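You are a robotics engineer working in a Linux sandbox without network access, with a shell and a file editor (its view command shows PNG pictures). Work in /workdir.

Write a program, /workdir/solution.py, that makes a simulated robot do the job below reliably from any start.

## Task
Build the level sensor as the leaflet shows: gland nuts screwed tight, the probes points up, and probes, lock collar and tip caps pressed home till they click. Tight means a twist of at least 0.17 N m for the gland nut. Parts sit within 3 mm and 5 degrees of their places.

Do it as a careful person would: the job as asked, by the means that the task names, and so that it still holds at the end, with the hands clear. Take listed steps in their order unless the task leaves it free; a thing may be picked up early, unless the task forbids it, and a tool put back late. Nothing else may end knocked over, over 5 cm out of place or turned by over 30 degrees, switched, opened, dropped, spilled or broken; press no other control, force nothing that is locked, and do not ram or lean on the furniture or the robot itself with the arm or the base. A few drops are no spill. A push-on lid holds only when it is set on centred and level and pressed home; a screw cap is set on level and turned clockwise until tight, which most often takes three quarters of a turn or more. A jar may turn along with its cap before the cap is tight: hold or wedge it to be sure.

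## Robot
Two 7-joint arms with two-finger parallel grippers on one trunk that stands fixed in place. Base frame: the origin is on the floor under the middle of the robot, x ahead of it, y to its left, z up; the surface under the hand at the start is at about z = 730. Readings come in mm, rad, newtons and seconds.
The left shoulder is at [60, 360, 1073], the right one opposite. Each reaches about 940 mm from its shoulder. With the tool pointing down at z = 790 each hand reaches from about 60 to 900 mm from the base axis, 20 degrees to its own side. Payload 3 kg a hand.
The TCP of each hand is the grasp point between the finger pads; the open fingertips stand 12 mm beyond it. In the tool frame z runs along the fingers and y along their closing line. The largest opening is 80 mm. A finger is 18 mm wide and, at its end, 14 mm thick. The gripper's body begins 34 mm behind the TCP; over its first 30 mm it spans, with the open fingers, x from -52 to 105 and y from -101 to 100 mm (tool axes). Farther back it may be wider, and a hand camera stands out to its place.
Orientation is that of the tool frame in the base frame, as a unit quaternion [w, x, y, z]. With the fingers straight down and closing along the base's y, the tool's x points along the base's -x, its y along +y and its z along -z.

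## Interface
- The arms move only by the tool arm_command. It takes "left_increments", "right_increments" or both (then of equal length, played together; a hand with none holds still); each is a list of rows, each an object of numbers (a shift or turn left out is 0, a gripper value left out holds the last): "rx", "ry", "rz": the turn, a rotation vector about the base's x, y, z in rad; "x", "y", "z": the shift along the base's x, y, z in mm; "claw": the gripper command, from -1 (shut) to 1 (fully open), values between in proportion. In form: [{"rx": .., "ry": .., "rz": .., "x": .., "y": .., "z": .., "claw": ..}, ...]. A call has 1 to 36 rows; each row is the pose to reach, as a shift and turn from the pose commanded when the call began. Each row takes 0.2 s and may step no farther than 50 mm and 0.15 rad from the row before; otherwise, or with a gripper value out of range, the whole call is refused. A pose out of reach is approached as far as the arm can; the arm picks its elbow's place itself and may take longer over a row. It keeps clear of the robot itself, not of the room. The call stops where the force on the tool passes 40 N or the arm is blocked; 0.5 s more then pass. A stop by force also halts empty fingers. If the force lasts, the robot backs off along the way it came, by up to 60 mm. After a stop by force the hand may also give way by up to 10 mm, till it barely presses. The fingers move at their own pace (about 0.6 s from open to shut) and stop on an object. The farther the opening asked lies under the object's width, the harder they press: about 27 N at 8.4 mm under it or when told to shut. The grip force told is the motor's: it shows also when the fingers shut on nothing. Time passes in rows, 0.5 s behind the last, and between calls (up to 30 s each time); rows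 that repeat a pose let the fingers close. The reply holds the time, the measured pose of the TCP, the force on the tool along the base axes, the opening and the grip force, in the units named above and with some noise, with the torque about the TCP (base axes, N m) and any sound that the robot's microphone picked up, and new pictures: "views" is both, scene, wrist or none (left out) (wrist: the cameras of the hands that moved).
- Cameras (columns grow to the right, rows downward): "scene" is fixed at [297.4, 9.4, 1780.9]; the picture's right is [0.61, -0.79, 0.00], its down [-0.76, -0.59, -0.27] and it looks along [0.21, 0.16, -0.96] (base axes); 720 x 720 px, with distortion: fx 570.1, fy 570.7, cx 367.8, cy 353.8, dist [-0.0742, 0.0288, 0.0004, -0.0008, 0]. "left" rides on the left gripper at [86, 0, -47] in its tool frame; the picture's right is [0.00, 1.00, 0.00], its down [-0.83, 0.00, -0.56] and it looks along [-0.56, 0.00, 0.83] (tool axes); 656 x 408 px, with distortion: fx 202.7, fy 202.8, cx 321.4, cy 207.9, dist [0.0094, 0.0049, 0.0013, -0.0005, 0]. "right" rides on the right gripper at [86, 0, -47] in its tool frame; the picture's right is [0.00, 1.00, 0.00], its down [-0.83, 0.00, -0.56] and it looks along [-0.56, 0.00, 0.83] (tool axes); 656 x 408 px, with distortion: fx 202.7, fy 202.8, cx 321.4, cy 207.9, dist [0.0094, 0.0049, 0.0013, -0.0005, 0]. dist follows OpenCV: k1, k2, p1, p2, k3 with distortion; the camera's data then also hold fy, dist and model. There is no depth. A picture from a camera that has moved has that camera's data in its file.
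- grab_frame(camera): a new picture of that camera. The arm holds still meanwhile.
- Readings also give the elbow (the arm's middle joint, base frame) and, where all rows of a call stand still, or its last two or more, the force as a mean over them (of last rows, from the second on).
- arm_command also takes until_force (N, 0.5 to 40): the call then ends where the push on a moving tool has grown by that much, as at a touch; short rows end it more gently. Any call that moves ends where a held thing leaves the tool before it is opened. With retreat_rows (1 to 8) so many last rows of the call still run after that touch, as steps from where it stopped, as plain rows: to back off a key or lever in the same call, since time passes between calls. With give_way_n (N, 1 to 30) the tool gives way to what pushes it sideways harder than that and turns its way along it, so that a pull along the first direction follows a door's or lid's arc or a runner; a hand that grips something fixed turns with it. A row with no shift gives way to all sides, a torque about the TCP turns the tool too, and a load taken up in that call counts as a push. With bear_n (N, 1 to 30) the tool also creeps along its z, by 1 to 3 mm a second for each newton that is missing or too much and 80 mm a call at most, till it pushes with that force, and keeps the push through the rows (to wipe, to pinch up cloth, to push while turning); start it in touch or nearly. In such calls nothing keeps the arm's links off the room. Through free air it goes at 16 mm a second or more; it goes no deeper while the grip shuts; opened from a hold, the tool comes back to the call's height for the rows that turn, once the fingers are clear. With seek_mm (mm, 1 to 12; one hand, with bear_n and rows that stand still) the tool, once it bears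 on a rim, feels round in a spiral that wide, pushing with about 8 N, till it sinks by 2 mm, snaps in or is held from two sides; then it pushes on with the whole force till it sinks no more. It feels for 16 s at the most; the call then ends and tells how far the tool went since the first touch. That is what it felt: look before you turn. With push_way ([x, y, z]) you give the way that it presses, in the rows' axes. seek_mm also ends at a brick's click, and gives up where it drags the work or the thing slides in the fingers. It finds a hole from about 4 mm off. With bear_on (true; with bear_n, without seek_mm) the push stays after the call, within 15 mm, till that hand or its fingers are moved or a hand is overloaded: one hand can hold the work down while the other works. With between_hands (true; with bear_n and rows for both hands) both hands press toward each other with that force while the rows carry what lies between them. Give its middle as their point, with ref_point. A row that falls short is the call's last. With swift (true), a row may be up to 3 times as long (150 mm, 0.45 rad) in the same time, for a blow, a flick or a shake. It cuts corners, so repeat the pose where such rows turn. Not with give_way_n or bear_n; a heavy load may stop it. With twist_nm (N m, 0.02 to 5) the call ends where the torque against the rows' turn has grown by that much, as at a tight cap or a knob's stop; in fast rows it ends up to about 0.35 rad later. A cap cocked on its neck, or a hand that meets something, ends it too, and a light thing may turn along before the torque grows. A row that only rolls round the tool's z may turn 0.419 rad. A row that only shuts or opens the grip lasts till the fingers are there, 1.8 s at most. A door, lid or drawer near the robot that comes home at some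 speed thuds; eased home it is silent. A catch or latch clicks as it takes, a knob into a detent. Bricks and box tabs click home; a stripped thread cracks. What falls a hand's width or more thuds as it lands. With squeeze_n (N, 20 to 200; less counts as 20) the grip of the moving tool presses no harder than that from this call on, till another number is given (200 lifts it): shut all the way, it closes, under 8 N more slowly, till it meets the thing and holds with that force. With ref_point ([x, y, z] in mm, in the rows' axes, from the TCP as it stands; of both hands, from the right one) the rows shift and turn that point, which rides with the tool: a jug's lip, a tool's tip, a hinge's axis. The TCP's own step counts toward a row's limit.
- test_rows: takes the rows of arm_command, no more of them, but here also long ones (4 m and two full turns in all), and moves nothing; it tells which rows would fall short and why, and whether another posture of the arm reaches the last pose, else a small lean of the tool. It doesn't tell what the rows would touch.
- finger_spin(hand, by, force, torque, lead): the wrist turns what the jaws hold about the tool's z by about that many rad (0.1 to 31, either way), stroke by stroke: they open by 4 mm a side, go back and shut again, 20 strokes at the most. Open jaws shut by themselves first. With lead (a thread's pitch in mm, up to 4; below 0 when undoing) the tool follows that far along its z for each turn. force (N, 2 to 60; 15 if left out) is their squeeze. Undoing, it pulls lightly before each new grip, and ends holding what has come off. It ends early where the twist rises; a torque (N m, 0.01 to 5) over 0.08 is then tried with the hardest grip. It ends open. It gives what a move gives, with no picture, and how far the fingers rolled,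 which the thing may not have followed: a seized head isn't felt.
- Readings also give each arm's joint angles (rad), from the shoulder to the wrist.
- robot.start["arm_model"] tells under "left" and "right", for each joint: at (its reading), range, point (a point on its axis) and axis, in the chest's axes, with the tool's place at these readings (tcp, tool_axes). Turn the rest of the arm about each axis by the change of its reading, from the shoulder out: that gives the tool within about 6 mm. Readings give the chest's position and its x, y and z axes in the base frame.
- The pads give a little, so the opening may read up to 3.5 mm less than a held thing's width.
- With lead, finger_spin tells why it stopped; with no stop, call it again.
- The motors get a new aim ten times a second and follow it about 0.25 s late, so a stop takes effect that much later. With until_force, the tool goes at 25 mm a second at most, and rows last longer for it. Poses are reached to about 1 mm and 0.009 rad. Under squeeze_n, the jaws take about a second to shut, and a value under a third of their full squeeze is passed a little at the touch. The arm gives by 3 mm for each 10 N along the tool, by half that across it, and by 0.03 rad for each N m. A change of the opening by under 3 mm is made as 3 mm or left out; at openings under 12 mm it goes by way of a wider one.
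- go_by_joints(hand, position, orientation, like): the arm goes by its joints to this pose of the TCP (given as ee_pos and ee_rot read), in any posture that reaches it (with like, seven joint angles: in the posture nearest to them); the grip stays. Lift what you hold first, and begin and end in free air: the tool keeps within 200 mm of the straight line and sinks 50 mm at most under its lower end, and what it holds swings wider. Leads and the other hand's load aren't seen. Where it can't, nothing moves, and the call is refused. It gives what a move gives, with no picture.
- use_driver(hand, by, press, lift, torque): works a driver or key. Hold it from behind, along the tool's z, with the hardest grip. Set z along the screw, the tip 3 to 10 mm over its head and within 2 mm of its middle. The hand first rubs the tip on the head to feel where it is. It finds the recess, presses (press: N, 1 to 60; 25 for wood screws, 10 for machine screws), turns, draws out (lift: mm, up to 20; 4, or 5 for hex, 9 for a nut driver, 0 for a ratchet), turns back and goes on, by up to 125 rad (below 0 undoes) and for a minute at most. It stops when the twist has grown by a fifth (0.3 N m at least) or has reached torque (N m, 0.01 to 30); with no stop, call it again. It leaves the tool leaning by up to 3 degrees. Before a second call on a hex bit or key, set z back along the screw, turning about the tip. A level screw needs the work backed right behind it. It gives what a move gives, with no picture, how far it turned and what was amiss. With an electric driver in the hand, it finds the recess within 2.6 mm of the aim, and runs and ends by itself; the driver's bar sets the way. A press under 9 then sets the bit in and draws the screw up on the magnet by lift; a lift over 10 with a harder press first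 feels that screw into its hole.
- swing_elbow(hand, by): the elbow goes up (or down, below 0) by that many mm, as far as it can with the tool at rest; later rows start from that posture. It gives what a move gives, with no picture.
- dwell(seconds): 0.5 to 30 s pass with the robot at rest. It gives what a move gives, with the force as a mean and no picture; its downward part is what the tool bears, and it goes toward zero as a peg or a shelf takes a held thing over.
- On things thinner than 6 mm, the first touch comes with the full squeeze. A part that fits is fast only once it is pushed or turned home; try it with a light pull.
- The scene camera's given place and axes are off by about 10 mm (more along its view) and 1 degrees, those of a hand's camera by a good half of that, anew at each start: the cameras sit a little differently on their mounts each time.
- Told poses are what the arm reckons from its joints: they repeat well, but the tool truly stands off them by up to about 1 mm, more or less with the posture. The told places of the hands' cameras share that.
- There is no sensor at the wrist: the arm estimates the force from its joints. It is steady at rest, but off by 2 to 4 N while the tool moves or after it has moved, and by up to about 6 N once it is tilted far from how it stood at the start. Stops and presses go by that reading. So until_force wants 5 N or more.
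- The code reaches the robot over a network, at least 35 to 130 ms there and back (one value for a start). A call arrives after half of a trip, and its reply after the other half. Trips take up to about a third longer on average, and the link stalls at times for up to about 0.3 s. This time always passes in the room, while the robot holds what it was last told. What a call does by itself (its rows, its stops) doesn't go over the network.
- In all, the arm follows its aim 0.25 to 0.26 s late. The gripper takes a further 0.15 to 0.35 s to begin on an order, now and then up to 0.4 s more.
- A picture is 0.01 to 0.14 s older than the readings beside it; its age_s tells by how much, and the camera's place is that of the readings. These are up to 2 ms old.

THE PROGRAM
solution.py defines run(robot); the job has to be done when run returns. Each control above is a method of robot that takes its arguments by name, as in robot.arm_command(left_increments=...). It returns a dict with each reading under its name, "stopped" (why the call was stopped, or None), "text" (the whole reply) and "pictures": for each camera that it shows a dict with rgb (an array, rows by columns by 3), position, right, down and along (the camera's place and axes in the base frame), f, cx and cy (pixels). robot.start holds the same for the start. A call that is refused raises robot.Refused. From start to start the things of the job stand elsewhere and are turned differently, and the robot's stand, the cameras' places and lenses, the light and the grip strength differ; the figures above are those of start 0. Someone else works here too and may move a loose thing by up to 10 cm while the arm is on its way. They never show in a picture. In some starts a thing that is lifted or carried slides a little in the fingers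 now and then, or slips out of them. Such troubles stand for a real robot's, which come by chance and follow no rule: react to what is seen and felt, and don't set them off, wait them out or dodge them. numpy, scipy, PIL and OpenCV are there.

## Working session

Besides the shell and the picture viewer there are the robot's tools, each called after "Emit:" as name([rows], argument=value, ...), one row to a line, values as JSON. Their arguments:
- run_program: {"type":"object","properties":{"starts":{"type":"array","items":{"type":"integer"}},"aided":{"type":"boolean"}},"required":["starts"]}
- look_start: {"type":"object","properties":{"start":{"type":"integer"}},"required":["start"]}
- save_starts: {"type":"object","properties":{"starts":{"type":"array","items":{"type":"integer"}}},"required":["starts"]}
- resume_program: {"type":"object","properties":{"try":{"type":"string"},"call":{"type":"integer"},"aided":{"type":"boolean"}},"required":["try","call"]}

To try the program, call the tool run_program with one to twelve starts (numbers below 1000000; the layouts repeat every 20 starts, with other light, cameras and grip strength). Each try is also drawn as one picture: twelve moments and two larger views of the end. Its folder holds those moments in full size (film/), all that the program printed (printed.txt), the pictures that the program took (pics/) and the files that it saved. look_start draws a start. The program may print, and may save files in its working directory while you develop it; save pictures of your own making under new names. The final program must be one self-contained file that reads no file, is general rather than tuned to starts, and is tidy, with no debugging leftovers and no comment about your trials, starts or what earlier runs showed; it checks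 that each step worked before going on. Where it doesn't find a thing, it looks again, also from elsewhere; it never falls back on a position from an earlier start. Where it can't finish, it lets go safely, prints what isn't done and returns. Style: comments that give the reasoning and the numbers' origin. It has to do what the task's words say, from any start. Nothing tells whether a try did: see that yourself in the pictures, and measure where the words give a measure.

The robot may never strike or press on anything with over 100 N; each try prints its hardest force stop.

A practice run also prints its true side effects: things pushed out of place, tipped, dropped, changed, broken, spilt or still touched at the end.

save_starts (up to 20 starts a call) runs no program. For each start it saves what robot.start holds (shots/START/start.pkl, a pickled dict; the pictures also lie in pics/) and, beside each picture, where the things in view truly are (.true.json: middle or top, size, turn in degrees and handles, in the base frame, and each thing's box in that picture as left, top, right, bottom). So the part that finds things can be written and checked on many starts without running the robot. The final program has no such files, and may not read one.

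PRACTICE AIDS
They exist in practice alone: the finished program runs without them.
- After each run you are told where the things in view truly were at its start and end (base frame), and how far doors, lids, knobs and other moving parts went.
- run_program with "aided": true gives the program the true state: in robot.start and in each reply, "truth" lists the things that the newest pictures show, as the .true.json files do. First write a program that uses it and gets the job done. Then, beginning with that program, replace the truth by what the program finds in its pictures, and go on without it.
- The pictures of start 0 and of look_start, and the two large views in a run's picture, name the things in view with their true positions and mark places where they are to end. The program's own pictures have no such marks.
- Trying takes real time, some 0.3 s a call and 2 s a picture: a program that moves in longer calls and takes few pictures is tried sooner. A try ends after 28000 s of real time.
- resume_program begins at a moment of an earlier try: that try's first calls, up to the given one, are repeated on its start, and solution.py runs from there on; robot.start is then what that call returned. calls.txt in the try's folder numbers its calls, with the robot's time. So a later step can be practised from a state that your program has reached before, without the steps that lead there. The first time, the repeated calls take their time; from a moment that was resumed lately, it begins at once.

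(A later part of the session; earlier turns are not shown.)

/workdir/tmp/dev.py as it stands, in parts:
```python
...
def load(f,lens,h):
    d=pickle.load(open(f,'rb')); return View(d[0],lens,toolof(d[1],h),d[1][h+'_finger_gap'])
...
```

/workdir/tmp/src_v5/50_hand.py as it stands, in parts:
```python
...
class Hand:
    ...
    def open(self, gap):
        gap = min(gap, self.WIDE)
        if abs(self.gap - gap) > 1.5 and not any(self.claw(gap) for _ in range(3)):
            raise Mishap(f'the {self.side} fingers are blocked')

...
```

View /workdir/tmp/a.png

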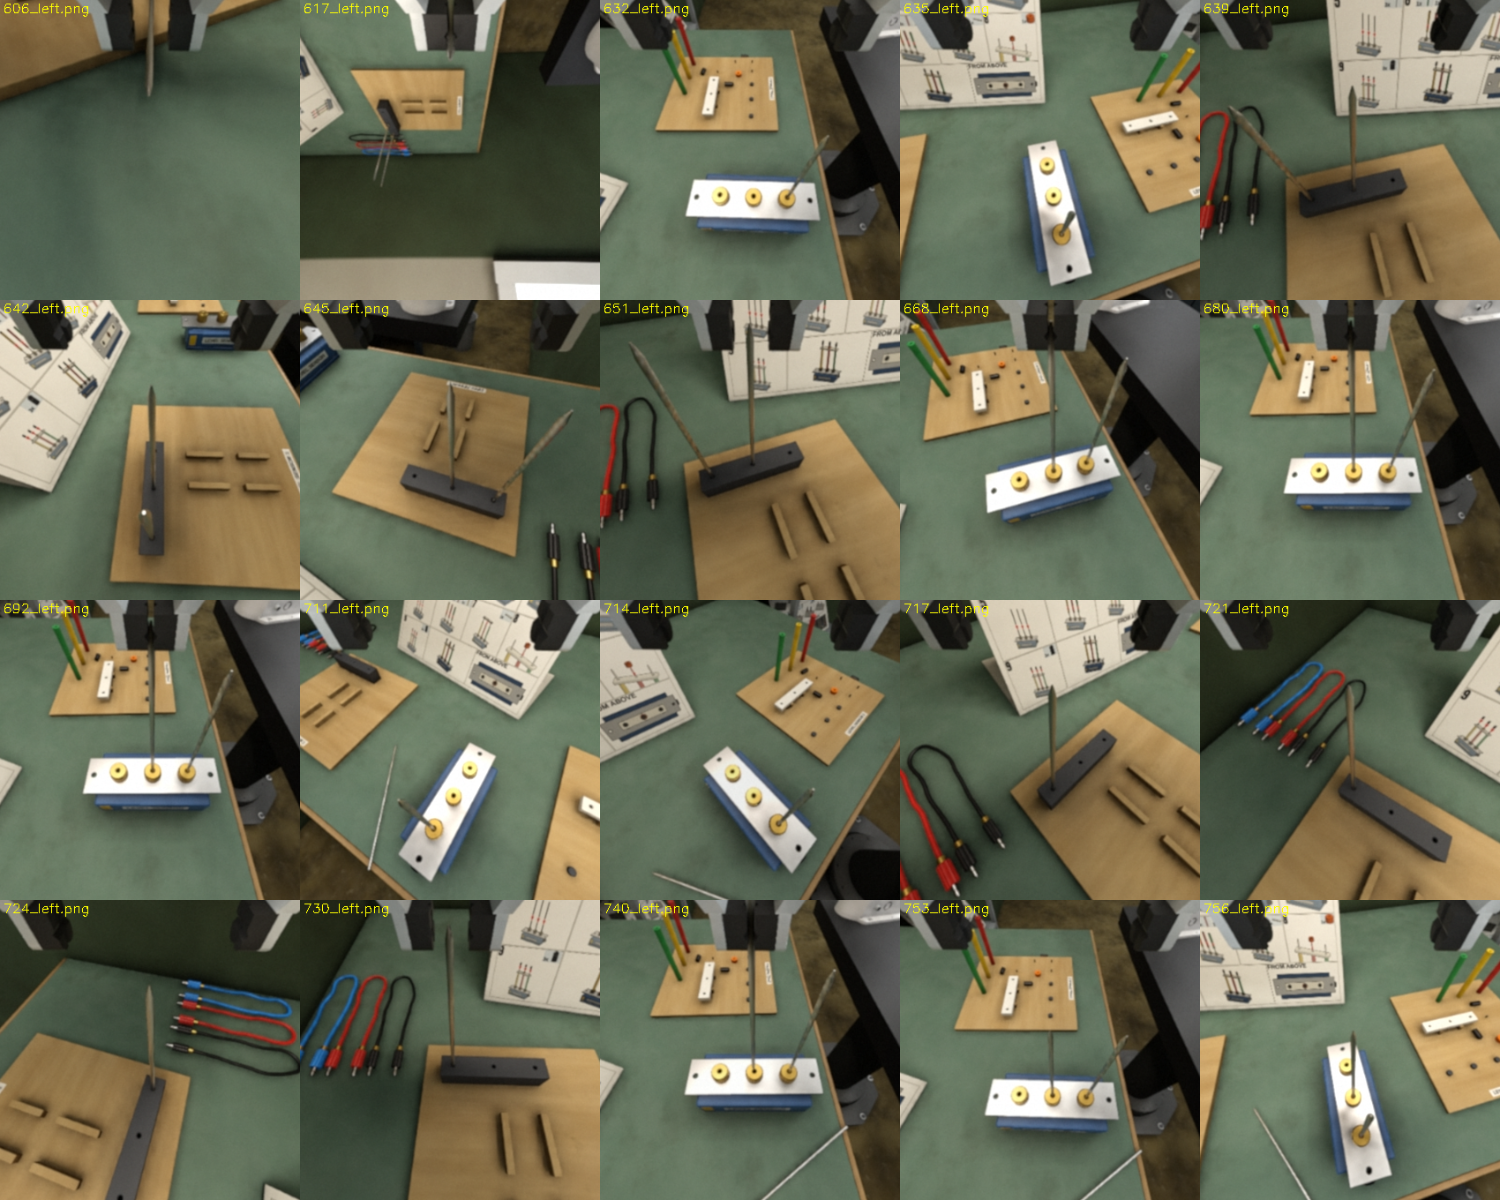

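Emit:
run_program(starts=[112,113,114,115,116,117,118,119,120,121,122,123])

```text
start 112: the program ran to its end; ended at 1788 s after 1053 calls; force stops 0; side effects: none; picture: runs/029_start112/film.png
truly, at the start (base frame, mm): sensor head middle [571.0, 372.0, 762.0], turned -57.0 degrees; flange gasket middle [443.0, 615.0, 753.0], turned -90.0 degrees; mounting plate middle [515.0, 615.0, 753.0], turned -90.0 degrees; yellow sleeve middle [595.0, -40.0, 800.0], turned -90.0 degrees; red sleeve middle [595.0, -95.0, 800.0], turned -90.0 degrees; green sleeve middle [595.0, 15.0, 800.0], turned -90.0 degrees; spacer bar middle [525.0, 35.0, 755.0], turned -90.0 degrees; gland nut middle [402.0, 129.0, 744.0], turned 145.0 degrees; ground probe middle [589.0, 700.0, 842.0], turned -90.0 degrees; tip cap middle [496.0, -47.0, 745.0], turned -15.0 degrees; gland nut middle [452.0, 143.0, 739.0], turned -135.0 degrees; ground probe middle [589.0, 650.0, 842.0], turned -90.0 degrees; tip cap middle [387.0, -57.0, 745.0], turned -30.0 degrees; gland nut middle [644.0, -125.0, 744.0], turned -166.0 degrees; ground probe middle [590.0, 600.0, 842.0], turned -90.0 degrees; tip cap middle [645.0, -76.0, 736.0], turned 24.0 degrees
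truly, at the end (base frame, mm): sensor head middle [428.0, 246.0, 762.0], turned 0.0 degrees; flange gasket middle [418.0, 245.0, 776.0], turned 1.0 degrees; mounting plate middle [419.0, 246.0, 780.0], turned 1.0 degrees; yellow sleeve middle [372.0, 246.0, 862.0], turned -49.0 degrees; red sleeve middle [418.0, 246.0, 862.0], turned -31.0 degrees; green sleeve middle [464.0, 246.0, 862.0], turned -57.0 degrees; spacer bar middle [418.0, 246.0, 927.0], turned 0.0 degrees; gland nut middle [418.0, 246.0, 792.0], turned 170.0 degrees; ground probe middle [372.0, 246.0, 865.0], turned -180.0 degrees; tip cap middle [464.0, 246.0, 960.0], turned -68.0 degrees; gland nut middle [464.0, 246.0, 792.0], turned -123.0 degrees; tip cap middle [418.0, 246.0, 960.0], turned 69.0 degrees; gland nut middle [372.0, 246.0, 792.0], turned 139.0 degrees; ground probe middle [464.0, 246.0, 865.0], turned -161.0 degrees; tip cap middle [372.0, 246.0, 960.0], turned -160.0 degrees; lock collar middle [418.0, 246.0, 938.0], turned 8.0 degrees
Trying again: the mounting plate slipped out of the fingers.
Trying again: the green sleeve slipped out of the fingers.
Trying again: the tip cap was hard to get at.
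The level sensor is built.

start 113: the program ran to its end; ended at 1549 s after 925 calls; force stops 0; side effects: none; picture: runs/029_start113/film.png
truly, at the start (base frame, mm): sensor head middle [514.0, 194.0, 762.0], turned 3.0 degrees; flange gasket middle [393.0, 515.0, 753.0], turned -90.0 degrees; mounting plate middle [465.0, 515.0, 753.0], turned -90.0 degrees; yellow sleeve middle [545.0, -140.0, 800.0], turned -90.0 degrees; red sleeve middle [545.0, -195.0, 800.0], turned -90.0 degrees; green sleeve middle [545.0, -85.0, 800.0], turned -90.0 degrees; spacer bar middle [475.0, -65.0, 755.0], turned -90.0 degrees; gland nut middle [421.0, -81.0, 748.0], turned 0.0 degrees; ground probe middle [539.0, 600.0, 842.0], turned -90.0 degrees; tip cap middle [415.0, -161.0, 745.0], turned 80.0 degrees; gland nut middle [434.0, -10.0, 748.0], turned 9.0 degrees; ground probe middle [539.0, 550.0, 842.0], turned -90.0 degrees; tip cap middle [443.0, -239.0, 740.0], turned -91.0 degrees; gland nut middle [339.0, -199.0, 748.0], turned 150.0 degrees; ground probe middle [539.0, 500.0, 842.0], turned -90.0 degrees; tip cap middle [604.0, -112.0, 736.0], turned -9.0 degrees
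truly, at the end (base frame, mm): sensor head middle [430.0, 173.0, 762.0], turned 0.0 degrees; mounting plate middle [420.0, 172.0, 780.0], turned 1.0 degrees; yellow sleeve middle [375.0, 173.0, 862.0], turned -39.0 degrees; red sleeve middle [420.0, 173.0, 862.0], turned -50.0 degrees; green sleeve middle [466.0, 173.0, 862.0], turned -40.0 degrees; spacer bar middle [420.0, 173.0, 927.0], turned 0.0 degrees; gland nut middle [420.0, 173.0, 792.0], turned -10.0 degrees; ground probe middle [374.0, 172.0, 865.0], turned -137.0 degrees; tip cap middle [466.0, 173.0, 960.0], turned 19.0 degrees; gland nut middle [466.0, 173.0, 792.0], turned -40.0 degrees; ground probe middle [420.0, 173.0, 865.0], turned -167.0 degrees; tip cap middle [374.0, 173.0, 960.0], turned -104.0 degrees; gland nut middle [374.0, 173.0, 792.0], turned -130.0 degrees; ground probe middle [466.0, 173.0, 865.0], turned -149.0 degrees; tip cap middle [420.0, 173.0, 960.0], turned 139.0 degrees; lock collar middle [420.0, 173.0, 938.0], turned 53.0 degrees
Trying again: the gland nut is not where it was.
The level sensor is built.

start 114: the program ran to its end; ended at 1689 s after 1001 calls; force stops 0; side effects: none; picture: runs/029_start114/film.png
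truly, at the start (base frame, mm): sensor head middle [699.0, 207.0, 762.0], turned -169.0 degrees; flange gasket middle [549.0, 471.0, 753.0], turned -92.0 degrees; mounting plate middle [621.0, 468.0, 753.0], turned -92.0 degrees; yellow sleeve middle [695.0, -190.0, 800.0], turned -90.0 degrees; red sleeve middle [695.0, -245.0, 800.0], turned -90.0 degrees; green sleeve middle [695.0, -135.0, 800.0], turned -90.0 degrees; spacer bar middle [625.0, -115.0, 755.0], turned -90.0 degrees; gland nut middle [525.0, -97.0, 748.0], turned 25.0 degrees; ground probe middle [699.0, 550.0, 842.0], turned -92.0 degrees; tip cap middle [601.0, -192.0, 745.0], turned 17.0 degrees; gland nut middle [545.0, -18.0, 743.0], turned -140.0 degrees; ground probe middle [697.0, 500.0, 842.0], turned -92.0 degrees; tip cap middle [457.0, -204.0, 736.0], turned -176.0 degrees; gland nut middle [690.0, -292.0, 743.0], turned -15.0 degrees; ground probe middle [696.0, 450.0, 842.0], turned -92.0 degrees; tip cap middle [636.0, -278.0, 745.0], turned 108.0 degrees
truly, at the end (base frame, mm): sensor head middle [515.0, 134.0, 762.0], turned 180.0 degrees; mounting plate middle [525.0, 135.0, 780.0], turned 0.0 degrees; yellow sleeve middle [571.0, 134.0, 862.0], turned -99.0 degrees; red sleeve middle [525.0, 134.0, 862.0], turned -23.0 degrees; green sleeve middle [479.0, 134.0, 862.0], turned -40.0 degrees; spacer bar middle [525.0, 134.0, 927.0], turned 0.0 degrees; gland nut middle [525.0, 134.0, 792.0], turned 63.0 degrees; ground probe middle [571.0, 134.0, 865.0], turned -133.0 degrees; tip cap middle [479.0, 134.0, 960.0], turned 112.0 degrees; gland nut middle [479.0, 134.0, 792.0], turned -139.0 degrees; tip cap middle [571.0, 134.0, 960.0], turned -157.0 degrees; gland nut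 middle [571.0, 134.0, 792.0], turned 0.0 degrees; ground probe middle [479.0, 134.0, 865.0], turned -139.0 degrees; tip cap middle [525.0, 134.0, 960.0], turned -103.0 degrees; lock collar middle [525.0, 134.0, 938.0], turned 160.0 degrees
Trying again: the mounting plate slipped out of the fingers.
Trying again: the spacer bar slipped out of the fingers.
Trying again: the tip cap slipped out of the fingers.
The level sensor is built.

start 115: the program ran to its end; ended at 1626 s after 931 calls; force stops 0; side effects: none; picture: runs/029_start115/film.png
truly, at the start (base frame, mm): sensor head middle [648.0, 229.0, 762.0], turned 40.0 degrees; flange gasket middle [543.0, 465.0, 753.0], turned -90.0 degrees; mounting plate middle [615.0, 465.0, 753.0], turned -90.0 degrees; yellow sleeve middle [695.0, -190.0, 800.0], turned -90.0 degrees; red sleeve middle [695.0, -245.0, 800.0], turned -90.0 degrees; green sleeve middle [695.0, -135.0, 800.0], turned -90.0 degrees; spacer bar middle [625.0, -115.0, 755.0], turned -90.0 degrees; gland nut middle [456.0, -41.0, 739.0], turned 98.0 degrees; ground probe middle [689.0, 550.0, 842.0], turned -90.0 degrees; tip cap middle [589.0, -217.0, 745.0], turned 17.0 degrees; gland nut middle [734.0, -134.0, 748.0], turned 23.0 degrees; ground probe middle [689.0, 500.0, 842.0], turned -90.0 degrees; tip cap middle [753.0, -208.0, 736.0], turned 13.0 degrees; gland nut middle [491.0, -173.0, 748.0], turned -15.0 degrees; ground probe middle [689.0, 450.0, 842.0], turned -90.0 degrees; tip cap middle [622.0, -235.0, 745.0], turned -56.0 degrees
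truly, at the end (base frame, mm): sensor head middle [531.0, 140.0, 762.0], turned 0.0 degrees; flange gasket middle [521.0, 141.0, 776.0], turned 0.0 degrees; mounting plate middle [521.0, 140.0, 780.0], turned 0.0 degrees; yellow sleeve middle [475.0, 140.0, 862.0], turned -40.0 degrees; red sleeve middle [521.0, 140.0, 862.0], turned -10.0 degrees; green sleeve middle [568.0, 140.0, 862.0], turned -130.0 degrees; spacer bar middle [521.0, 140.0, 927.0], turned 0.0 degrees; gland nut middle [567.0, 140.0, 792.0], turned -179.0 degrees; ground probe middle [475.0, 140.0, 865.0], turned -150.0 degrees; tip cap middle [567.0, 140.0, 960.0], turned -81.0 degrees; gland nut middle [475.0, 140.0, 792.0], turned 123.0 degrees; ground probe middle [521.0, 140.0, 865.0], turned -150.0 degrees; tip cap middle [475.0, 140.0, 960.0], turned -30.0 degrees; gland nut middle [521.0, 140.0, 792.0], turned 39.0 degrees; ground probe middle [567.0, 140.0, 865.0], turned -138.0 degrees; tip cap middle [521.0, 140.0, 960.0], turned 117.0 degrees
Trying again: the gland nut slipped out of the fingers.
Trying again: the gland nut was hard to get at.
The level sensor is built.

start 116: the program ran to its end; ended at 1669 s after 949 calls; force stops 0; side effects: none; picture: runs/029_start116/film.png
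truly, at the start (base frame, mm): sensor head middle [655.0, 261.0, 762.0], turned 45.0 degrees; flange gasket middle [543.0, 515.0, 753.0], turned -90.0 degrees; mounting plate middle [615.0, 515.0, 753.0], turned -90.0 degrees; yellow sleeve middle [695.0, -140.0, 800.0], turned -90.0 degrees; red sleeve middle [695.0, -195.0, 800.0], turned -90.0 degrees; green sleeve middle [695.0, -85.0, 800.0], turned -90.0 degrees; spacer bar middle [625.0, -65.0, 755.0], turned -90.0 degrees; gland nut middle [558.0, -43.0, 748.0], turned 96.0 degrees; ground probe middle [689.0, 600.0, 842.0], turned -90.0 degrees; tip cap middle [541.0, -148.0, 745.0], turned 47.0 degrees; gland nut middle [719.0, -39.0, 748.0], turned -156.0 degrees; ground probe middle [689.0, 550.0, 842.0], turned -90.0 degrees; tip cap middle [527.0, -237.0, 736.0], turned -178.0 degrees; gland nut middle [727.0, -92.0, 748.0], turned 7.0 degrees; ground probe middle [689.0, 500.0, 842.0], turned -90.0 degrees; tip cap middle [624.0, -211.0, 745.0], turned 21.0 degrees
truly, at the end (base frame, mm): sensor head middle [529.0, 139.0, 762.0], turned -3.0 degrees; flange gasket middle [519.0, 140.0, 776.0], turned -2.0 degrees; mounting plate middle [519.0, 139.0, 780.0], turned -2.0 degrees; yellow sleeve middle [474.0, 142.0, 862.0], turned -52.0 degrees; red sleeve middle [519.0, 139.0, 862.0], turned -42.0 degrees; green sleeve middle [565.0, 137.0, 862.0], turned -12.0 degrees; spacer bar middle [520.0, 139.0, 927.0], turned -3.0 degrees; gland nut middle [565.0, 137.0, 792.0], turned 94.0 degrees; ground probe middle [473.0, 142.0, 865.0], turned -152.0 degrees; tip cap middle [565.0, 137.0, 960.0], turned -41.0 degrees; gland nut middle [519.0, 139.0, 792.0], turned 37.0 degrees; ground probe middle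 [519.0, 139.0, 865.0], turned -153.0 degrees; tip cap middle [474.0, 142.0, 960.0], turned 170.0 degrees; gland nut middle [474.0, 142.0, 792.0], turned 118.0 degrees; ground probe middle [565.0, 137.0, 865.0], turned -171.0 degrees; tip cap middle [519.0, 139.0, 960.0], turned -126.0 degrees
Trying again: the mounting plate slipped out of the fingers.
Trying again: the gland nut was hard to get at.
The level sensor is built.

start 117: the program ran to its end; ended at 1619 s after 918 calls; force stops 0; side effects: none; picture: runs/029_start117/film.png
truly, at the start (base frame, mm): sensor head middle [608.0, 250.0, 762.0], turned -146.0 degrees; flange gasket middle [548.0, 575.0, 753.0], turned -95.0 degrees; mounting plate middle [620.0, 568.0, 753.0], turned -95.0 degrees; yellow sleeve middle [695.0, -90.0, 800.0], turned -90.0 degrees; red sleeve middle [695.0, -145.0, 800.0], turned -90.0 degrees; green sleeve middle [695.0, -35.0, 800.0], turned -90.0 degrees; spacer bar middle [625.0, -15.0, 755.0], turned -90.0 degrees; gland nut middle [783.0, 42.0, 739.0], turned -159.0 degrees; ground probe middle [702.0, 646.0, 842.0], turned -95.0 degrees; tip cap middle [533.0, -115.0, 750.0], turned -90.0 degrees; gland nut middle [464.0, 4.0, 743.0], turned 21.0 degrees; ground probe middle [697.0, 596.0, 842.0], turned -95.0 degrees; tip cap middle [654.0, -197.0, 736.0], turned -110.0 degrees; gland nut middle [756.0, -70.0, 742.0], turned -96.0 degrees; ground probe middle [693.0, 546.0, 842.0], turned -95.0 degrees; tip cap middle [481.0, -75.0, 745.0], turned 100.0 degrees
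truly, at the end (base frame, mm): sensor head middle [516.0, 140.0, 762.0], turned 179.0 degrees; mounting plate middle [525.0, 140.0, 780.0], turned 0.0 degrees; yellow sleeve middle [571.0, 139.0, 862.0], turned -100.0 degrees; red sleeve middle [525.0, 140.0, 862.0], turned -41.0 degrees; green sleeve middle [479.0, 140.0, 862.0], turned -40.0 degrees; spacer bar middle [525.0, 140.0, 927.0], turned -1.0 degrees; gland nut middle [525.0, 140.0, 792.0], turned -159.0 degrees; ground probe middle [571.0, 139.0, 865.0], turned -159.0 degrees; tip cap middle [525.0, 140.0, 960.0], turned -70.0 degrees; gland nut middle [479.0, 140.0, 792.0], turned 97.0 degrees; ground probe middle [525.0, 140.0, 865.0], turned -172.0 degrees; tip cap middle [571.0, 139.0, 960.0], turned -142.0 degrees; gland nut middle [571.0, 139.0, 792.0], turned 129.0 degrees; ground probe middle [479.0, 140.0, 865.0], turned -143.0 degrees; tip cap middle [479.0, 140.0, 960.0], turned 169.0 degrees; lock collar middle [525.0, 140.0, 938.0], turned -172.0 degrees
The level sensor is built.

start 118: the program ran to its end; ended at 1559 s after 868 calls; force stops 1, the hardest at 40 N; side effects: none; picture: runs/029_start118/film.png
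truly, at the start (base frame, mm): sensor head middle [625.0, 140.0, 762.0], turned 25.0 degrees; flange gasket middle [543.0, 515.0, 753.0], turned -90.0 degrees; mounting plate middle [615.0, 515.0, 753.0], turned -90.0 degrees; yellow sleeve middle [695.0, -140.0, 800.0], turned -90.0 degrees; red sleeve middle [695.0, -195.0, 800.0], turned -90.0 degrees; green sleeve middle [695.0, -85.0, 800.0], turned -90.0 degrees; spacer bar middle [625.0, -65.0, 755.0], turned -90.0 degrees; gland nut middle [744.0, 14.0, 744.0], turned -176.0 degrees; ground probe middle [690.0, 600.0, 842.0], turned -90.0 degrees; tip cap middle [527.0, -152.0, 745.0], turned 168.0 degrees; gland nut middle [563.0, 15.0, 748.0], turned 119.0 degrees; ground probe middle [690.0, 550.0, 842.0], turned -90.0 degrees; tip cap middle [492.0, -214.0, 745.0], turned 10.0 degrees; gland nut middle [502.0, -94.0, 748.0], turned -70.0 degrees; ground probe middle [690.0, 500.0, 842.0], turned -90.0 degrees; tip cap middle [637.0, -239.0, 736.0], turned 97.0 degrees
truly, at the end (base frame, mm): sensor head middle [530.0, 137.0, 762.0], turned -1.0 degrees; flange gasket middle [520.0, 137.0, 776.0], turned -2.0 degrees; mounting plate middle [520.0, 137.0, 780.0], turned -1.0 degrees; yellow sleeve middle [474.0, 139.0, 862.0], turned -46.0 degrees; red sleeve middle [521.0, 138.0, 862.0], turned -36.0 degrees; green sleeve middle [566.0, 137.0, 862.0], turned -115.0 degrees; spacer bar middle [520.0, 138.0, 927.0], turned -1.0 degrees; gland nut middle [474.0, 139.0, 792.0], turned -55.0 degrees; ground probe middle [474.0, 139.0, 865.0], turned -162.0 degrees; tip cap middle [566.0, 136.0, 960.0], turned 96.0 degrees; gland nut middle [566.0, 136.0, 792.0], turned 111.0 degrees; ground probe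 middle [520.0, 138.0, 865.0], turned -162.0 degrees; tip cap middle [520.0, 138.0, 960.0], turned -60.0 degrees; gland nut middle [520.0, 138.0, 792.0], turned -52.0 degrees; ground probe middle [566.0, 136.0, 865.0], turned -140.0 degrees; tip cap middle [474.0, 139.0, 960.0], turned -60.0 degrees
The level sensor is built.

start 119: the program ran to its end; ended at 1498 s after 877 calls; force stops 0; side effects: none; picture: runs/029_start119/film.png
truly, at the start (base frame, mm): sensor head middle [618.0, 357.0, 762.0], turned 166.0 degrees; flange gasket middle [485.0, 626.0, 753.0], turned -95.0 degrees; mounting plate middle [557.0, 619.0, 753.0], turned -95.0 degrees; yellow sleeve middle [645.0, -40.0, 800.0], turned -90.0 degrees; red sleeve middle [645.0, -95.0, 800.0], turned -90.0 degrees; green sleeve middle [645.0, 15.0, 800.0], turned -90.0 degrees; spacer bar middle [575.0, 35.0, 755.0], turned -90.0 degrees; gland nut middle [464.0, 64.0, 748.0], turned -4.0 degrees; ground probe middle [639.0, 697.0, 842.0], turned -95.0 degrees; tip cap middle [547.0, -50.0, 745.0], turned -146.0 degrees; gland nut middle [720.0, 102.0, 739.0], turned 111.0 degrees; ground probe middle [634.0, 647.0, 842.0], turned -95.0 degrees; tip cap middle [437.0, -118.0, 745.0], turned -65.0 degrees; gland nut middle [505.0, -84.0, 748.0], turned 67.0 degrees; ground probe middle [630.0, 597.0, 842.0], turned -95.0 degrees; tip cap middle [557.0, -128.0, 745.0], turned 10.0 degrees
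truly, at the end (base frame, mm): sensor head middle [466.0, 189.0, 762.0], turned 178.0 degrees; flange gasket middle [475.0, 189.0, 776.0], turned -1.0 degrees; mounting plate middle [475.0, 189.0, 780.0], turned -2.0 degrees; yellow sleeve middle [521.0, 187.0, 862.0], turned -50.0 degrees; red sleeve middle [476.0, 188.0, 862.0], turned -41.0 degrees; green sleeve middle [429.0, 190.0, 862.0], turned -49.0 degrees; spacer bar middle [475.0, 189.0, 927.0], turned -1.0 degrees; gland nut middle [429.0, 190.0, 792.0], turned -4.0 degrees; ground probe middle [521.0, 187.0, 865.0], turned 171.0 degrees; tip cap middle [429.0, 190.0, 960.0], turned -148.0 degrees; gland nut middle [475.0, 189.0, 792.0], turned 30.0 degrees; ground probe middle [475.0, 189.0, 865.0], turned -162.0 degrees; tip cap middle [475.0, 189.0, 960.0], turned 16.0 degrees; gland nut middle [521.0, 187.0, 792.0], turned 85.0 degrees; ground probe middle [429.0, 190.0, 865.0], turned -175.0 degrees; tip cap middle [521.0, 187.0, 960.0], turned -95.0 degrees
The level sensor is built.

start 120: the program ran to its end; ended at 2524 s after 1636 calls; force stops 4, the hardest at 46 N; side effects: none; picture: runs/029_start120/film.png
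truly, at the start (base frame, mm): sensor head middle [614.0, 274.0, 762.0], turned -13.0 degrees; flange gasket middle [491.0, 619.0, 753.0], turned -92.0 degrees; mounting plate middle [563.0, 617.0, 753.0], turned -92.0 degrees; yellow sleeve middle [645.0, -40.0, 800.0], turned -90.0 degrees; red sleeve middle [645.0, -95.0, 800.0], turned -90.0 degrees; green sleeve middle [645.0, 15.0, 800.0], turned -90.0 degrees; spacer bar middle [575.0, 35.0, 755.0], turned -90.0 degrees; gland nut middle [528.0, 70.0, 748.0], turned 132.0 degrees; ground probe middle [640.0, 699.0, 842.0], turned -92.0 degrees; tip cap middle [483.0, -65.0, 750.0], turned -90.0 degrees; gland nut middle [728.0, 63.0, 739.0], turned -113.0 degrees; ground probe middle [639.0, 649.0, 842.0], turned -92.0 degrees; tip cap middle [473.0, -143.0, 736.0], turned -89.0 degrees; gland nut middle [702.0, -39.0, 742.0], turned -87.0 degrees; ground probe middle [637.0, 599.0, 842.0], turned -92.0 degrees; tip cap middle [612.0, -118.0, 745.0], turned 35.0 degrees
truly, at the end (base frame, mm): sensor head middle [475.0, 191.0, 762.0], turned -2.0 degrees; flange gasket middle [465.0, 192.0, 776.0], turned -2.0 degrees; mounting plate middle [466.0, 191.0, 780.0], turned -1.0 degrees; yellow sleeve middle [419.0, 193.0, 862.0], turned -37.0 degrees; red sleeve middle [465.0, 191.0, 862.0], turned -51.0 degrees; green sleeve middle [512.0, 190.0, 862.0], turned -51.0 degrees; spacer bar middle [466.0, 192.0, 927.0], turned -2.0 degrees; gland nut middle [511.0, 190.0, 792.0], turned 56.0 degrees; tip cap middle [511.0, 190.0, 960.0], turned -71.0 degrees; gland nut middle [465.0, 191.0, 792.0], turned -92.0 degrees; ground probe middle [419.0, 193.0, 865.0], turned -165.0 degrees; tip cap middle [419.0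, 193.0, 960.0], turned -24.0 degrees; gland nut middle [419.0, 193.0, 792.0], turned -43.0 degrees; ground probe middle [511.0, 190.0, 865.0], turned -170.0 degrees; tip cap middle [465.0, 191.0, 960.0], turned -114.0 degrees; lock collar middle [465.0, 191.0, 938.0], turned -144.0 degrees
Trying again: the left arm was stopped: stopped in row 2 (left hand): the force on the tool passed its limit at 46 N (the readings are from after the stop); the commanded pose is now the measured one.
Trying again: the gland nut slipped out of the fingers.
Trying again: the probe slipped out of the fingers.
Trying again: the probe was hard to get at.
Trying again: the probe slipped out of the fingers.
Trying again: the probe was hard to get at.
Trying again: the probe was hard to get at.
Trying again: the fingers did not shut on the probe.
Trying again: the probe was hard to get at.
Trying again: the fingers did not shut on the probe.
Trying again: the tip cap slipped out of the fingers.
The level sensor is built.

start 121: the program ran to its end; ended at 1696 s after 1011 calls; force stops 0; side effects: none; picture: runs/029_start121/film.png
truly, at the start (base frame, mm): sensor head middle [709.0, 312.0, 762.0], turned 134.0 degrees; flange gasket middle [543.0, 615.0, 753.0], turned -90.0 degrees; mounting plate middle [615.0, 615.0, 753.0], turned -90.0 degrees; yellow sleeve middle [695.0, -40.0, 800.0], turned -90.0 degrees; red sleeve middle [695.0, -95.0, 800.0], turned -90.0 degrees; green sleeve middle [695.0, 15.0, 800.0], turned -90.0 degrees; spacer bar middle [625.0, 35.0, 755.0], turned -90.0 degrees; gland nut middle [478.0, 83.0, 748.0], turned 16.0 degrees; ground probe middle [689.0, 700.0, 842.0], turned -90.0 degrees; tip cap middle [576.0, -28.0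, 745.0], turned 7.0 degrees; gland nut middle [714.0, 60.0, 748.0], turned 98.0 degrees; ground probe middle [689.0, 650.0, 842.0], turned -90.0 degrees; tip cap middle [731.0, -141.0, 736.0], turned -96.0 degrees; gland nut middle [639.0, -145.0, 742.0], turned -180.0 degrees; ground probe middle [689.0, 600.0, 842.0], turned -90.0 degrees; tip cap middle [452.0, -82.0, 736.0], turned 124.0 degrees
truly, at the end (base frame, mm): sensor head middle [513.0, 191.0, 762.0], turned 179.0 degrees; flange gasket middle [522.0, 190.0, 776.0], turned -1.0 degrees; mounting plate middle [523.0, 190.0, 780.0], turned -1.0 degrees; yellow sleeve middle [568.0, 189.0, 862.0], turned -47.0 degrees; red sleeve middle [523.0, 191.0, 862.0], turned -21.0 degrees; green sleeve middle [476.0, 192.0, 862.0], turned -62.0 degrees; spacer bar middle [523.0, 191.0, 927.0], turned -1.0 degrees; gland nut middle [476.0, 192.0, 792.0], turned -36.0 degrees; ground probe middle [568.0, 190.0, 865.0], turned -162.0 degrees; tip cap middle [476.0, 192.0, 960.0], turned 116.0 degrees; gland nut middle [522.0, 191.0, 792.0], turned 17.0 degrees; ground probe middle [522.0, 191.0, 865.0], turned -162.0 degrees; tip cap middle [568.0, 190.0, 960.0], turned -6.0 degrees; gland nut middle [568.0, 190.0, 792.0], turned -90.0 degrees; ground probe middle [476.0, 192.0, 865.0], turned -163.0 degrees; tip cap middle [522.0, 191.0, 960.0], turned -167.0 degrees
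Trying again: the gland nut in the middle did not go in.
Trying again: the tip cap is not where it was.
The level sensor is built.

start 122: the program ran to its end; ended at 2009 s after 1332 calls; force stops 1, the hardest at 43 N; side effects: none; picture: runs/029_start122/film.png
truly, at the start (base frame, mm): sensor head middle [574.0, 221.0, 762.0], turned 107.0 degrees; flange gasket middle [493.0, 565.0, 753.0], turned -90.0 degrees; mounting plate middle [565.0, 565.0, 753.0], turned -90.0 degrees; yellow sleeve middle [645.0, -90.0, 800.0], turned -90.0 degrees; red sleeve middle [645.0, -145.0, 800.0], turned -90.0 degrees; green sleeve middle [645.0, -35.0, 800.0], turned -90.0 degrees; spacer bar middle [575.0, -15.0, 755.0], turned -90.0 degrees; gland nut middle [657.0, 35.0, 748.0], turned 75.0 degrees; ground probe middle [639.0, 650.0, 842.0], turned -90.0 degrees; tip cap middle [527.0, -119.0, 745.0], turned -25.0 degrees; gland nut middle [491.0, 16.0, 748.0], turned -109.0 degrees; ground probe middle [639.0, 600.0, 842.0], turned -90.0 degrees; tip cap middle [521.0, -188.0, 740.0], turned -84.0 degrees; gland nut middle [700.0, -146.0, 742.0], turned 94.0 degrees; ground probe middle [639.0, 550.0, 842.0], turned -90.0 degrees; tip cap middle [465.0, -65.0, 745.0], turned 7.0 degrees
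truly, at the end (base frame, mm): sensor head middle [412.0, 56.0, 769.0], turned -178.0 degrees; mounting plate middle [423.0, 38.0, 767.0], turned 2.0 degrees; yellow sleeve middle [472.0, -42.0, 757.0], turned 6.0 degrees; red sleeve middle [426.0, -43.0, 758.0], turned 9.0 degrees; green sleeve middle [380.0, -45.0, 758.0], turned 179.0 degrees; spacer bar middle [429.0, -108.0, 750.0], turned 2.0 degrees; gland nut middle [423.0, 27.0, 766.0], turned 179.0 degrees; ground probe middle [472.0, -44.0, 757.0], turned 179.0 degrees; tip cap middle [430.0, -143.0, 747.0], turned 11.0 degrees; gland nut middle [377.0, 25.0, 766.0], turned 174.0 degrees; ground probe middle [426.0, -48.0, 758.0], turned 178.0 degrees; tip cap middle [527.0, -215.0, 736.0], turned -167.0 degrees; gland nut middle [469.0, 29.0, 766.0], turned 178.0 degrees; ground probe middle [380.0, -48.0, 758.0], turned -179.0 degrees; tip cap middle [384.0, -142.0, 748.0], turned 8.0 degrees; lock collar middle [429.0, -118.0, 750.0], turned 14.0 degrees
Trying again: the gland nut is not where it was.
Trying again: the green sleeve slipped out of the fingers.
Trying again: the spacer bar slipped out of the fingers.
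Trying again: the tip cap in the middle did not click.
Trying again: the right arm was stopped: stopped in row 6 (right hand): the force on the tool passed its limit at 43 N (the readings are from after the stop); the commanded pose is now the measured one.
Trying again: the tip cap slipped out of the fingers.
Trying again: the sensor head was not where it had been.
Trying again: the sensor head was not where it had been.
Trying again: the sensor head was not where it had been.
Trying again: the sensor head was not where it had been.
Trying again: the sensor head was not where it had been.
Trying again: the sensor head was not where it had been.
Trying again: the sensor head was not where it had been.
Trying again: the sensor head was not where it had been.
Trying again: the sensor head was not where it had been.
Trying again: the sensor head was not where it had been.
Trying again: the sensor head was not where it had been.
Trying again: the sensor head was not where it had been.
Trying again: the sensor head was not where it had been.
Trying again: the sensor head was not where it had been.
Trying again: the sensor head was not where it had been.
Trying again: the sensor head was not where it had been.
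Trying again: the sensor head was not where it had been.
Not done: tip cap in the middle; tip cap on the outer stud.

start 123: the program ran to its end; ended at 1538 s after 838 calls; force stops 0; side effects: none; picture: runs/029_start123/film.png
truly, at the start (base frame, mm): sensor head middle [666.0, 179.0, 762.0], turned 1.0 degrees; flange gasket middle [493.0, 465.0, 753.0], turned -90.0 degrees; mounting plate middle [565.0, 465.0, 753.0], turned -90.0 degrees; yellow sleeve middle [640.0, -186.0, 800.0], turned -87.0 degrees; red sleeve middle [642.0, -241.0, 800.0], turned -87.0 degrees; green sleeve middle [637.0, -132.0, 800.0], turned -87.0 degrees; spacer bar middle [566.0, -115.0, 755.0], turned -87.0 degrees; gland nut middle [485.0, -133.0, 748.0], turned -78.0 degrees; ground probe middle [639.0, 550.0, 842.0], turned -90.0 degrees; tip cap middle [673.0, -197.0, 745.0], turned 100.0 degrees; gland nut middle [710.0, -53.0, 739.0], turned 26.0 degrees; ground probe middle [640.0, 500.0, 842.0], turned -90.0 degrees; tip cap middle [395.0, -267.0, 736.0], turned -29.0 degrees; gland nut middle [599.0, -269.0, 748.0], turned -109.0 degrees; ground probe middle [640.0, 450.0, 842.0], turned -90.0 degrees; tip cap middle [406.0, -191.0, 736.0], turned 179.0 degrees
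truly, at the end (base frame, mm): sensor head middle [481.0, 108.0, 762.0], turned 1.0 degrees; mounting plate middle [472.0, 108.0, 780.0], turned 2.0 degrees; yellow sleeve middle [425.0, 107.0, 862.0], turned -27.0 degrees; red sleeve middle [471.0, 108.0, 862.0], turned -28.0 degrees; green sleeve middle [517.0, 108.0, 862.0], turned -46.0 degrees; spacer bar middle [471.0, 108.0, 927.0], turned 1.0 degrees; gland nut middle [517.0, 109.0, 792.0], turned -117.0 degrees; ground probe middle [425.0, 107.0, 865.0], turned -160.0 degrees; tip cap middle [517.0, 109.0, 960.0], turned -23.0 degrees; gland nut middle [471.0, 108.0, 792.0], turned 86.0 degrees; ground probe middle [471.0, 108.0, 865.0], turned -149.0 degrees; tip cap middle [471.0, 108.0, 960.0], turned 43.0 degrees; gland nut middle [425.0, 107.0, 792.0], turned -36.0 degrees; ground probe middle [517.0, 109.0, 865.0], turned -130.0 degrees; tip cap middle [425.0, 107.0, 960.0], turned -169.0 degrees; lock collar middle [471.0, 108.0, 938.0], turned 46.0 degrees
The level sensor is built.
```

```bash
cd /workdir; cat > tmp/strip.py <<'EOF'
import cv2,numpy as np,glob,os,sys,json
d=glob.glob('/workdir/runs/%s*'%sys.argv[1])[0]; lo,hi=int(sys.argv[2]),int(sys.argv[3])
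fs=sorted(glob.glob(d+'/pics/*.png'),key=lambda f:int(os.path.basename(f).split('_')[0]))
fs=[f for f in fs if lo<=int(os.path.basename(f).split('_')[0])<=hi][:20]
ims=[]
for f in fs:
    j=json.load(open(f[:-3]+'json')); print(os.path.basename(f),np.round(j['position']),np.round(j['along'],2))
    im=np.ascontiguousarray(cv2.imread(f)[::-1,::-1][30:400,108:548]); im=cv2.resize(im,(352,296)); cv2.putText(im,os.path.basename(f),(3,14),0,.5,(0,255,255),1); ims.append(im)
while len(ims)%4: ims.append(ims[0]*0)
cv2.imwrite('/workdir/tmp/a.png',np.vstack([np.hstack(ims[i:i+4]) for i in range(0,len(ims),4)]))
EOF
ls runs/029_start122/pics/*.png | sed 's/.*\///' | sort -n | tail -120 | tr '\n' ' '; ls runs/029_start122/film
```

```text
980_right.png 990_right.png 1002_right.png 1005_right.png 1009_right.png 1012_right.png 1015_right.png 1021_right.png 1032_right.png 1053_right.png 1056_left.png 1061_right.png 1064_right.png 1067_right.png 1070_right.png 1073_right.png 1076_right.png 1079_right.png 1083_right.png 1086_right.png 1090_right.png 1093_right.png 1096_right.png 1099_right.png 1102_right.png 1105_right.png 1108_right.png 1111_right.png 1114_right.png 1117_right.png 1120_right.png 1123_right.png 1126_right.png 1129_right.png 1132_right.png 1135_right.png 1138_right.png 1141_right.png 1144_right.png 1147_right.png 1150_right.png 1153_right.png 1156_right.png 1159_right.png 1162_right.png 1165_right.png 1169_right.png 1172_right.png 1175_right.png 1178_right.png 1181_right.png 1184_right.png 1187_right.png 1190_right.png 1193_right.png 1196_right.png 1199_right.png 1202_right.png 1205_right.png 1208_right.png 1211_right.png 1214_right.png 1217_right.png 1220_right.png 1223_right.png 1226_right.png 1229_right.png 1232_right.png 1235_right.png 1238_right.png 1241_right.png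 1244_right.png 1247_right.png 1251_right.png 1254_right.png 1257_right.png 1260_right.png 1263_right.png 1266_right.png 1269_right.png 1272_right.png 1275_right.png 1278_right.png 1281_right.png 1284_right.png 1287_right.png 1290_right.png 1293_right.png 1296_right.png 1299_right.png 1302_right.png 1305_right.png 1308_right.png 1311_right.png 1314_right.png 1317_right.png 1320_right.png 1323_right.png 1326_right.png 1329_right.png 1332_right.png 1336_right.png 1339_right.png 1342_right.png 1345_right.png 1348_right.png 1351_right.png 1354_right.png 1357_right.png 1360_right.png 1363_right.png 1366_right.png 1369_right.png 1372_right.png 1375_right.png 1378_right.png 1381_right.png 1384_right.png 1387_right.png 1390_right.png 00_0s.png
01_42s.png
02_90s.png
03_131s.png
04_191s.png
05_407s.png
06_633s.png
07_1040s.png
08_1218s.png
09_1424s.png
10_1753s.png
11_2009s.png
```

View /workdir/runs/029_start122/film.png

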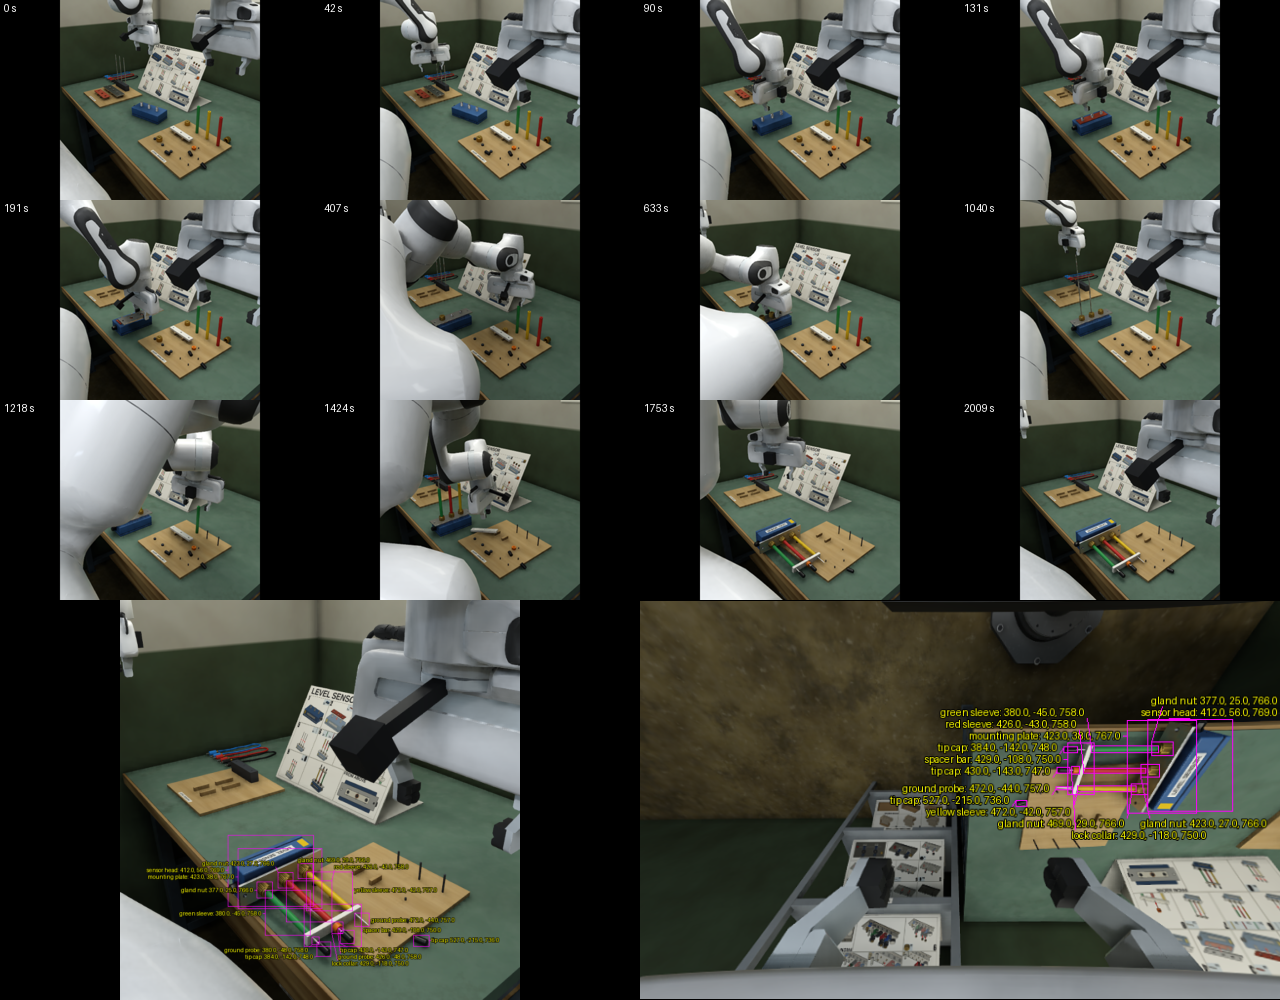

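```bash
cd /workdir && python tmp/strip.py 029_start122 975 1065; awk '$1>=965 && $1<=1005' runs/029_start122/calls.txt | cut -c1-100
```

```text
976_right.png [524. -50. 824.] [-0.55 -0.14 -0.82]
980_right.png [468. -96. 866.] [ 0.   -0.03 -1.  ]
990_right.png [445.  85. 956.] [-0.25  0.97 -0.03]
1002_right.png [ 482.  122. 1075.] [-0.14  0.54 -0.83]
1005_right.png [ 412.  151. 1074.] [ 0.48  0.28 -0.83]
1009_right.png [ 474. -149.  826.] [ 0.49  0.27 -0.83]
1012_right.png [ 542. -177.  826.] [-0.15  0.54 -0.83]
1015_right.png [ 587. -120.  826.] [-0.56  0.   -0.83]
1021_right.png [ 506. -172.  855.] [ 0.06  0.16 -0.98]
1032_right.png [487.  97. 932.] [-0.25  0.95  0.18]
1053_right.png [ 276.  -98. 1157.] [ 0.57 -0.   -0.82]
1056_left.png [ 275.  451. 1157.] [ 0.56  0.   -0.83]
1061_right.png [ 375. -184.  939.] [ 0.56 -0.   -0.83]
1064_right.png [ 419. -242.  939.] [ 0.15  0.54 -0.83]
965 1576.4 s arm_command
966 1576.4 s grab_frame
967 1577.4 s arm_command
968 1578.3 s arm_command
969 1579.3 s arm_command
970 1581.0 s arm_command
971 1582.2 s arm_command
972 1582.3 s test_rows
973 1583.4 s arm_command
974 1588.4 s arm_command
975 1589.3 s arm_command
976 1589.3 s grab_frame
977 1590.3 s arm_command
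978 1591.3 s arm_command
979 1592.2 s arm_command
980 1593.2 s arm_command
981 1595.5 s arm_command
982 1596.2 s arm_command
983 1598.6 s arm_command
984 1601.2 s arm_command
985 1603.8 s arm_command
986 1604.7 s arm_command
987 1605.1 s test_rows
988 1606.0 s arm_command
989 1607.7 s arm_command
990 1609.7 s dwell
991 1610.2 s test_rows
992 1613.9 s arm_command
993 1616.0 s dwell
994 1616.0 s test_rows
995 1617.4 s arm_command
996 1621.5 s arm_command
997 1621.6 s grab_frame
998 1621.7 s test_rows
999 1623.0 s arm_command
1000 1623.1 s grab_frame
1001 1623.4 s test_rows
1002 1624.8 s arm_command
1003 1625.2 s test_rows
1004 1627.3 s arm_command
1005 1627.3 s grab_frame
```

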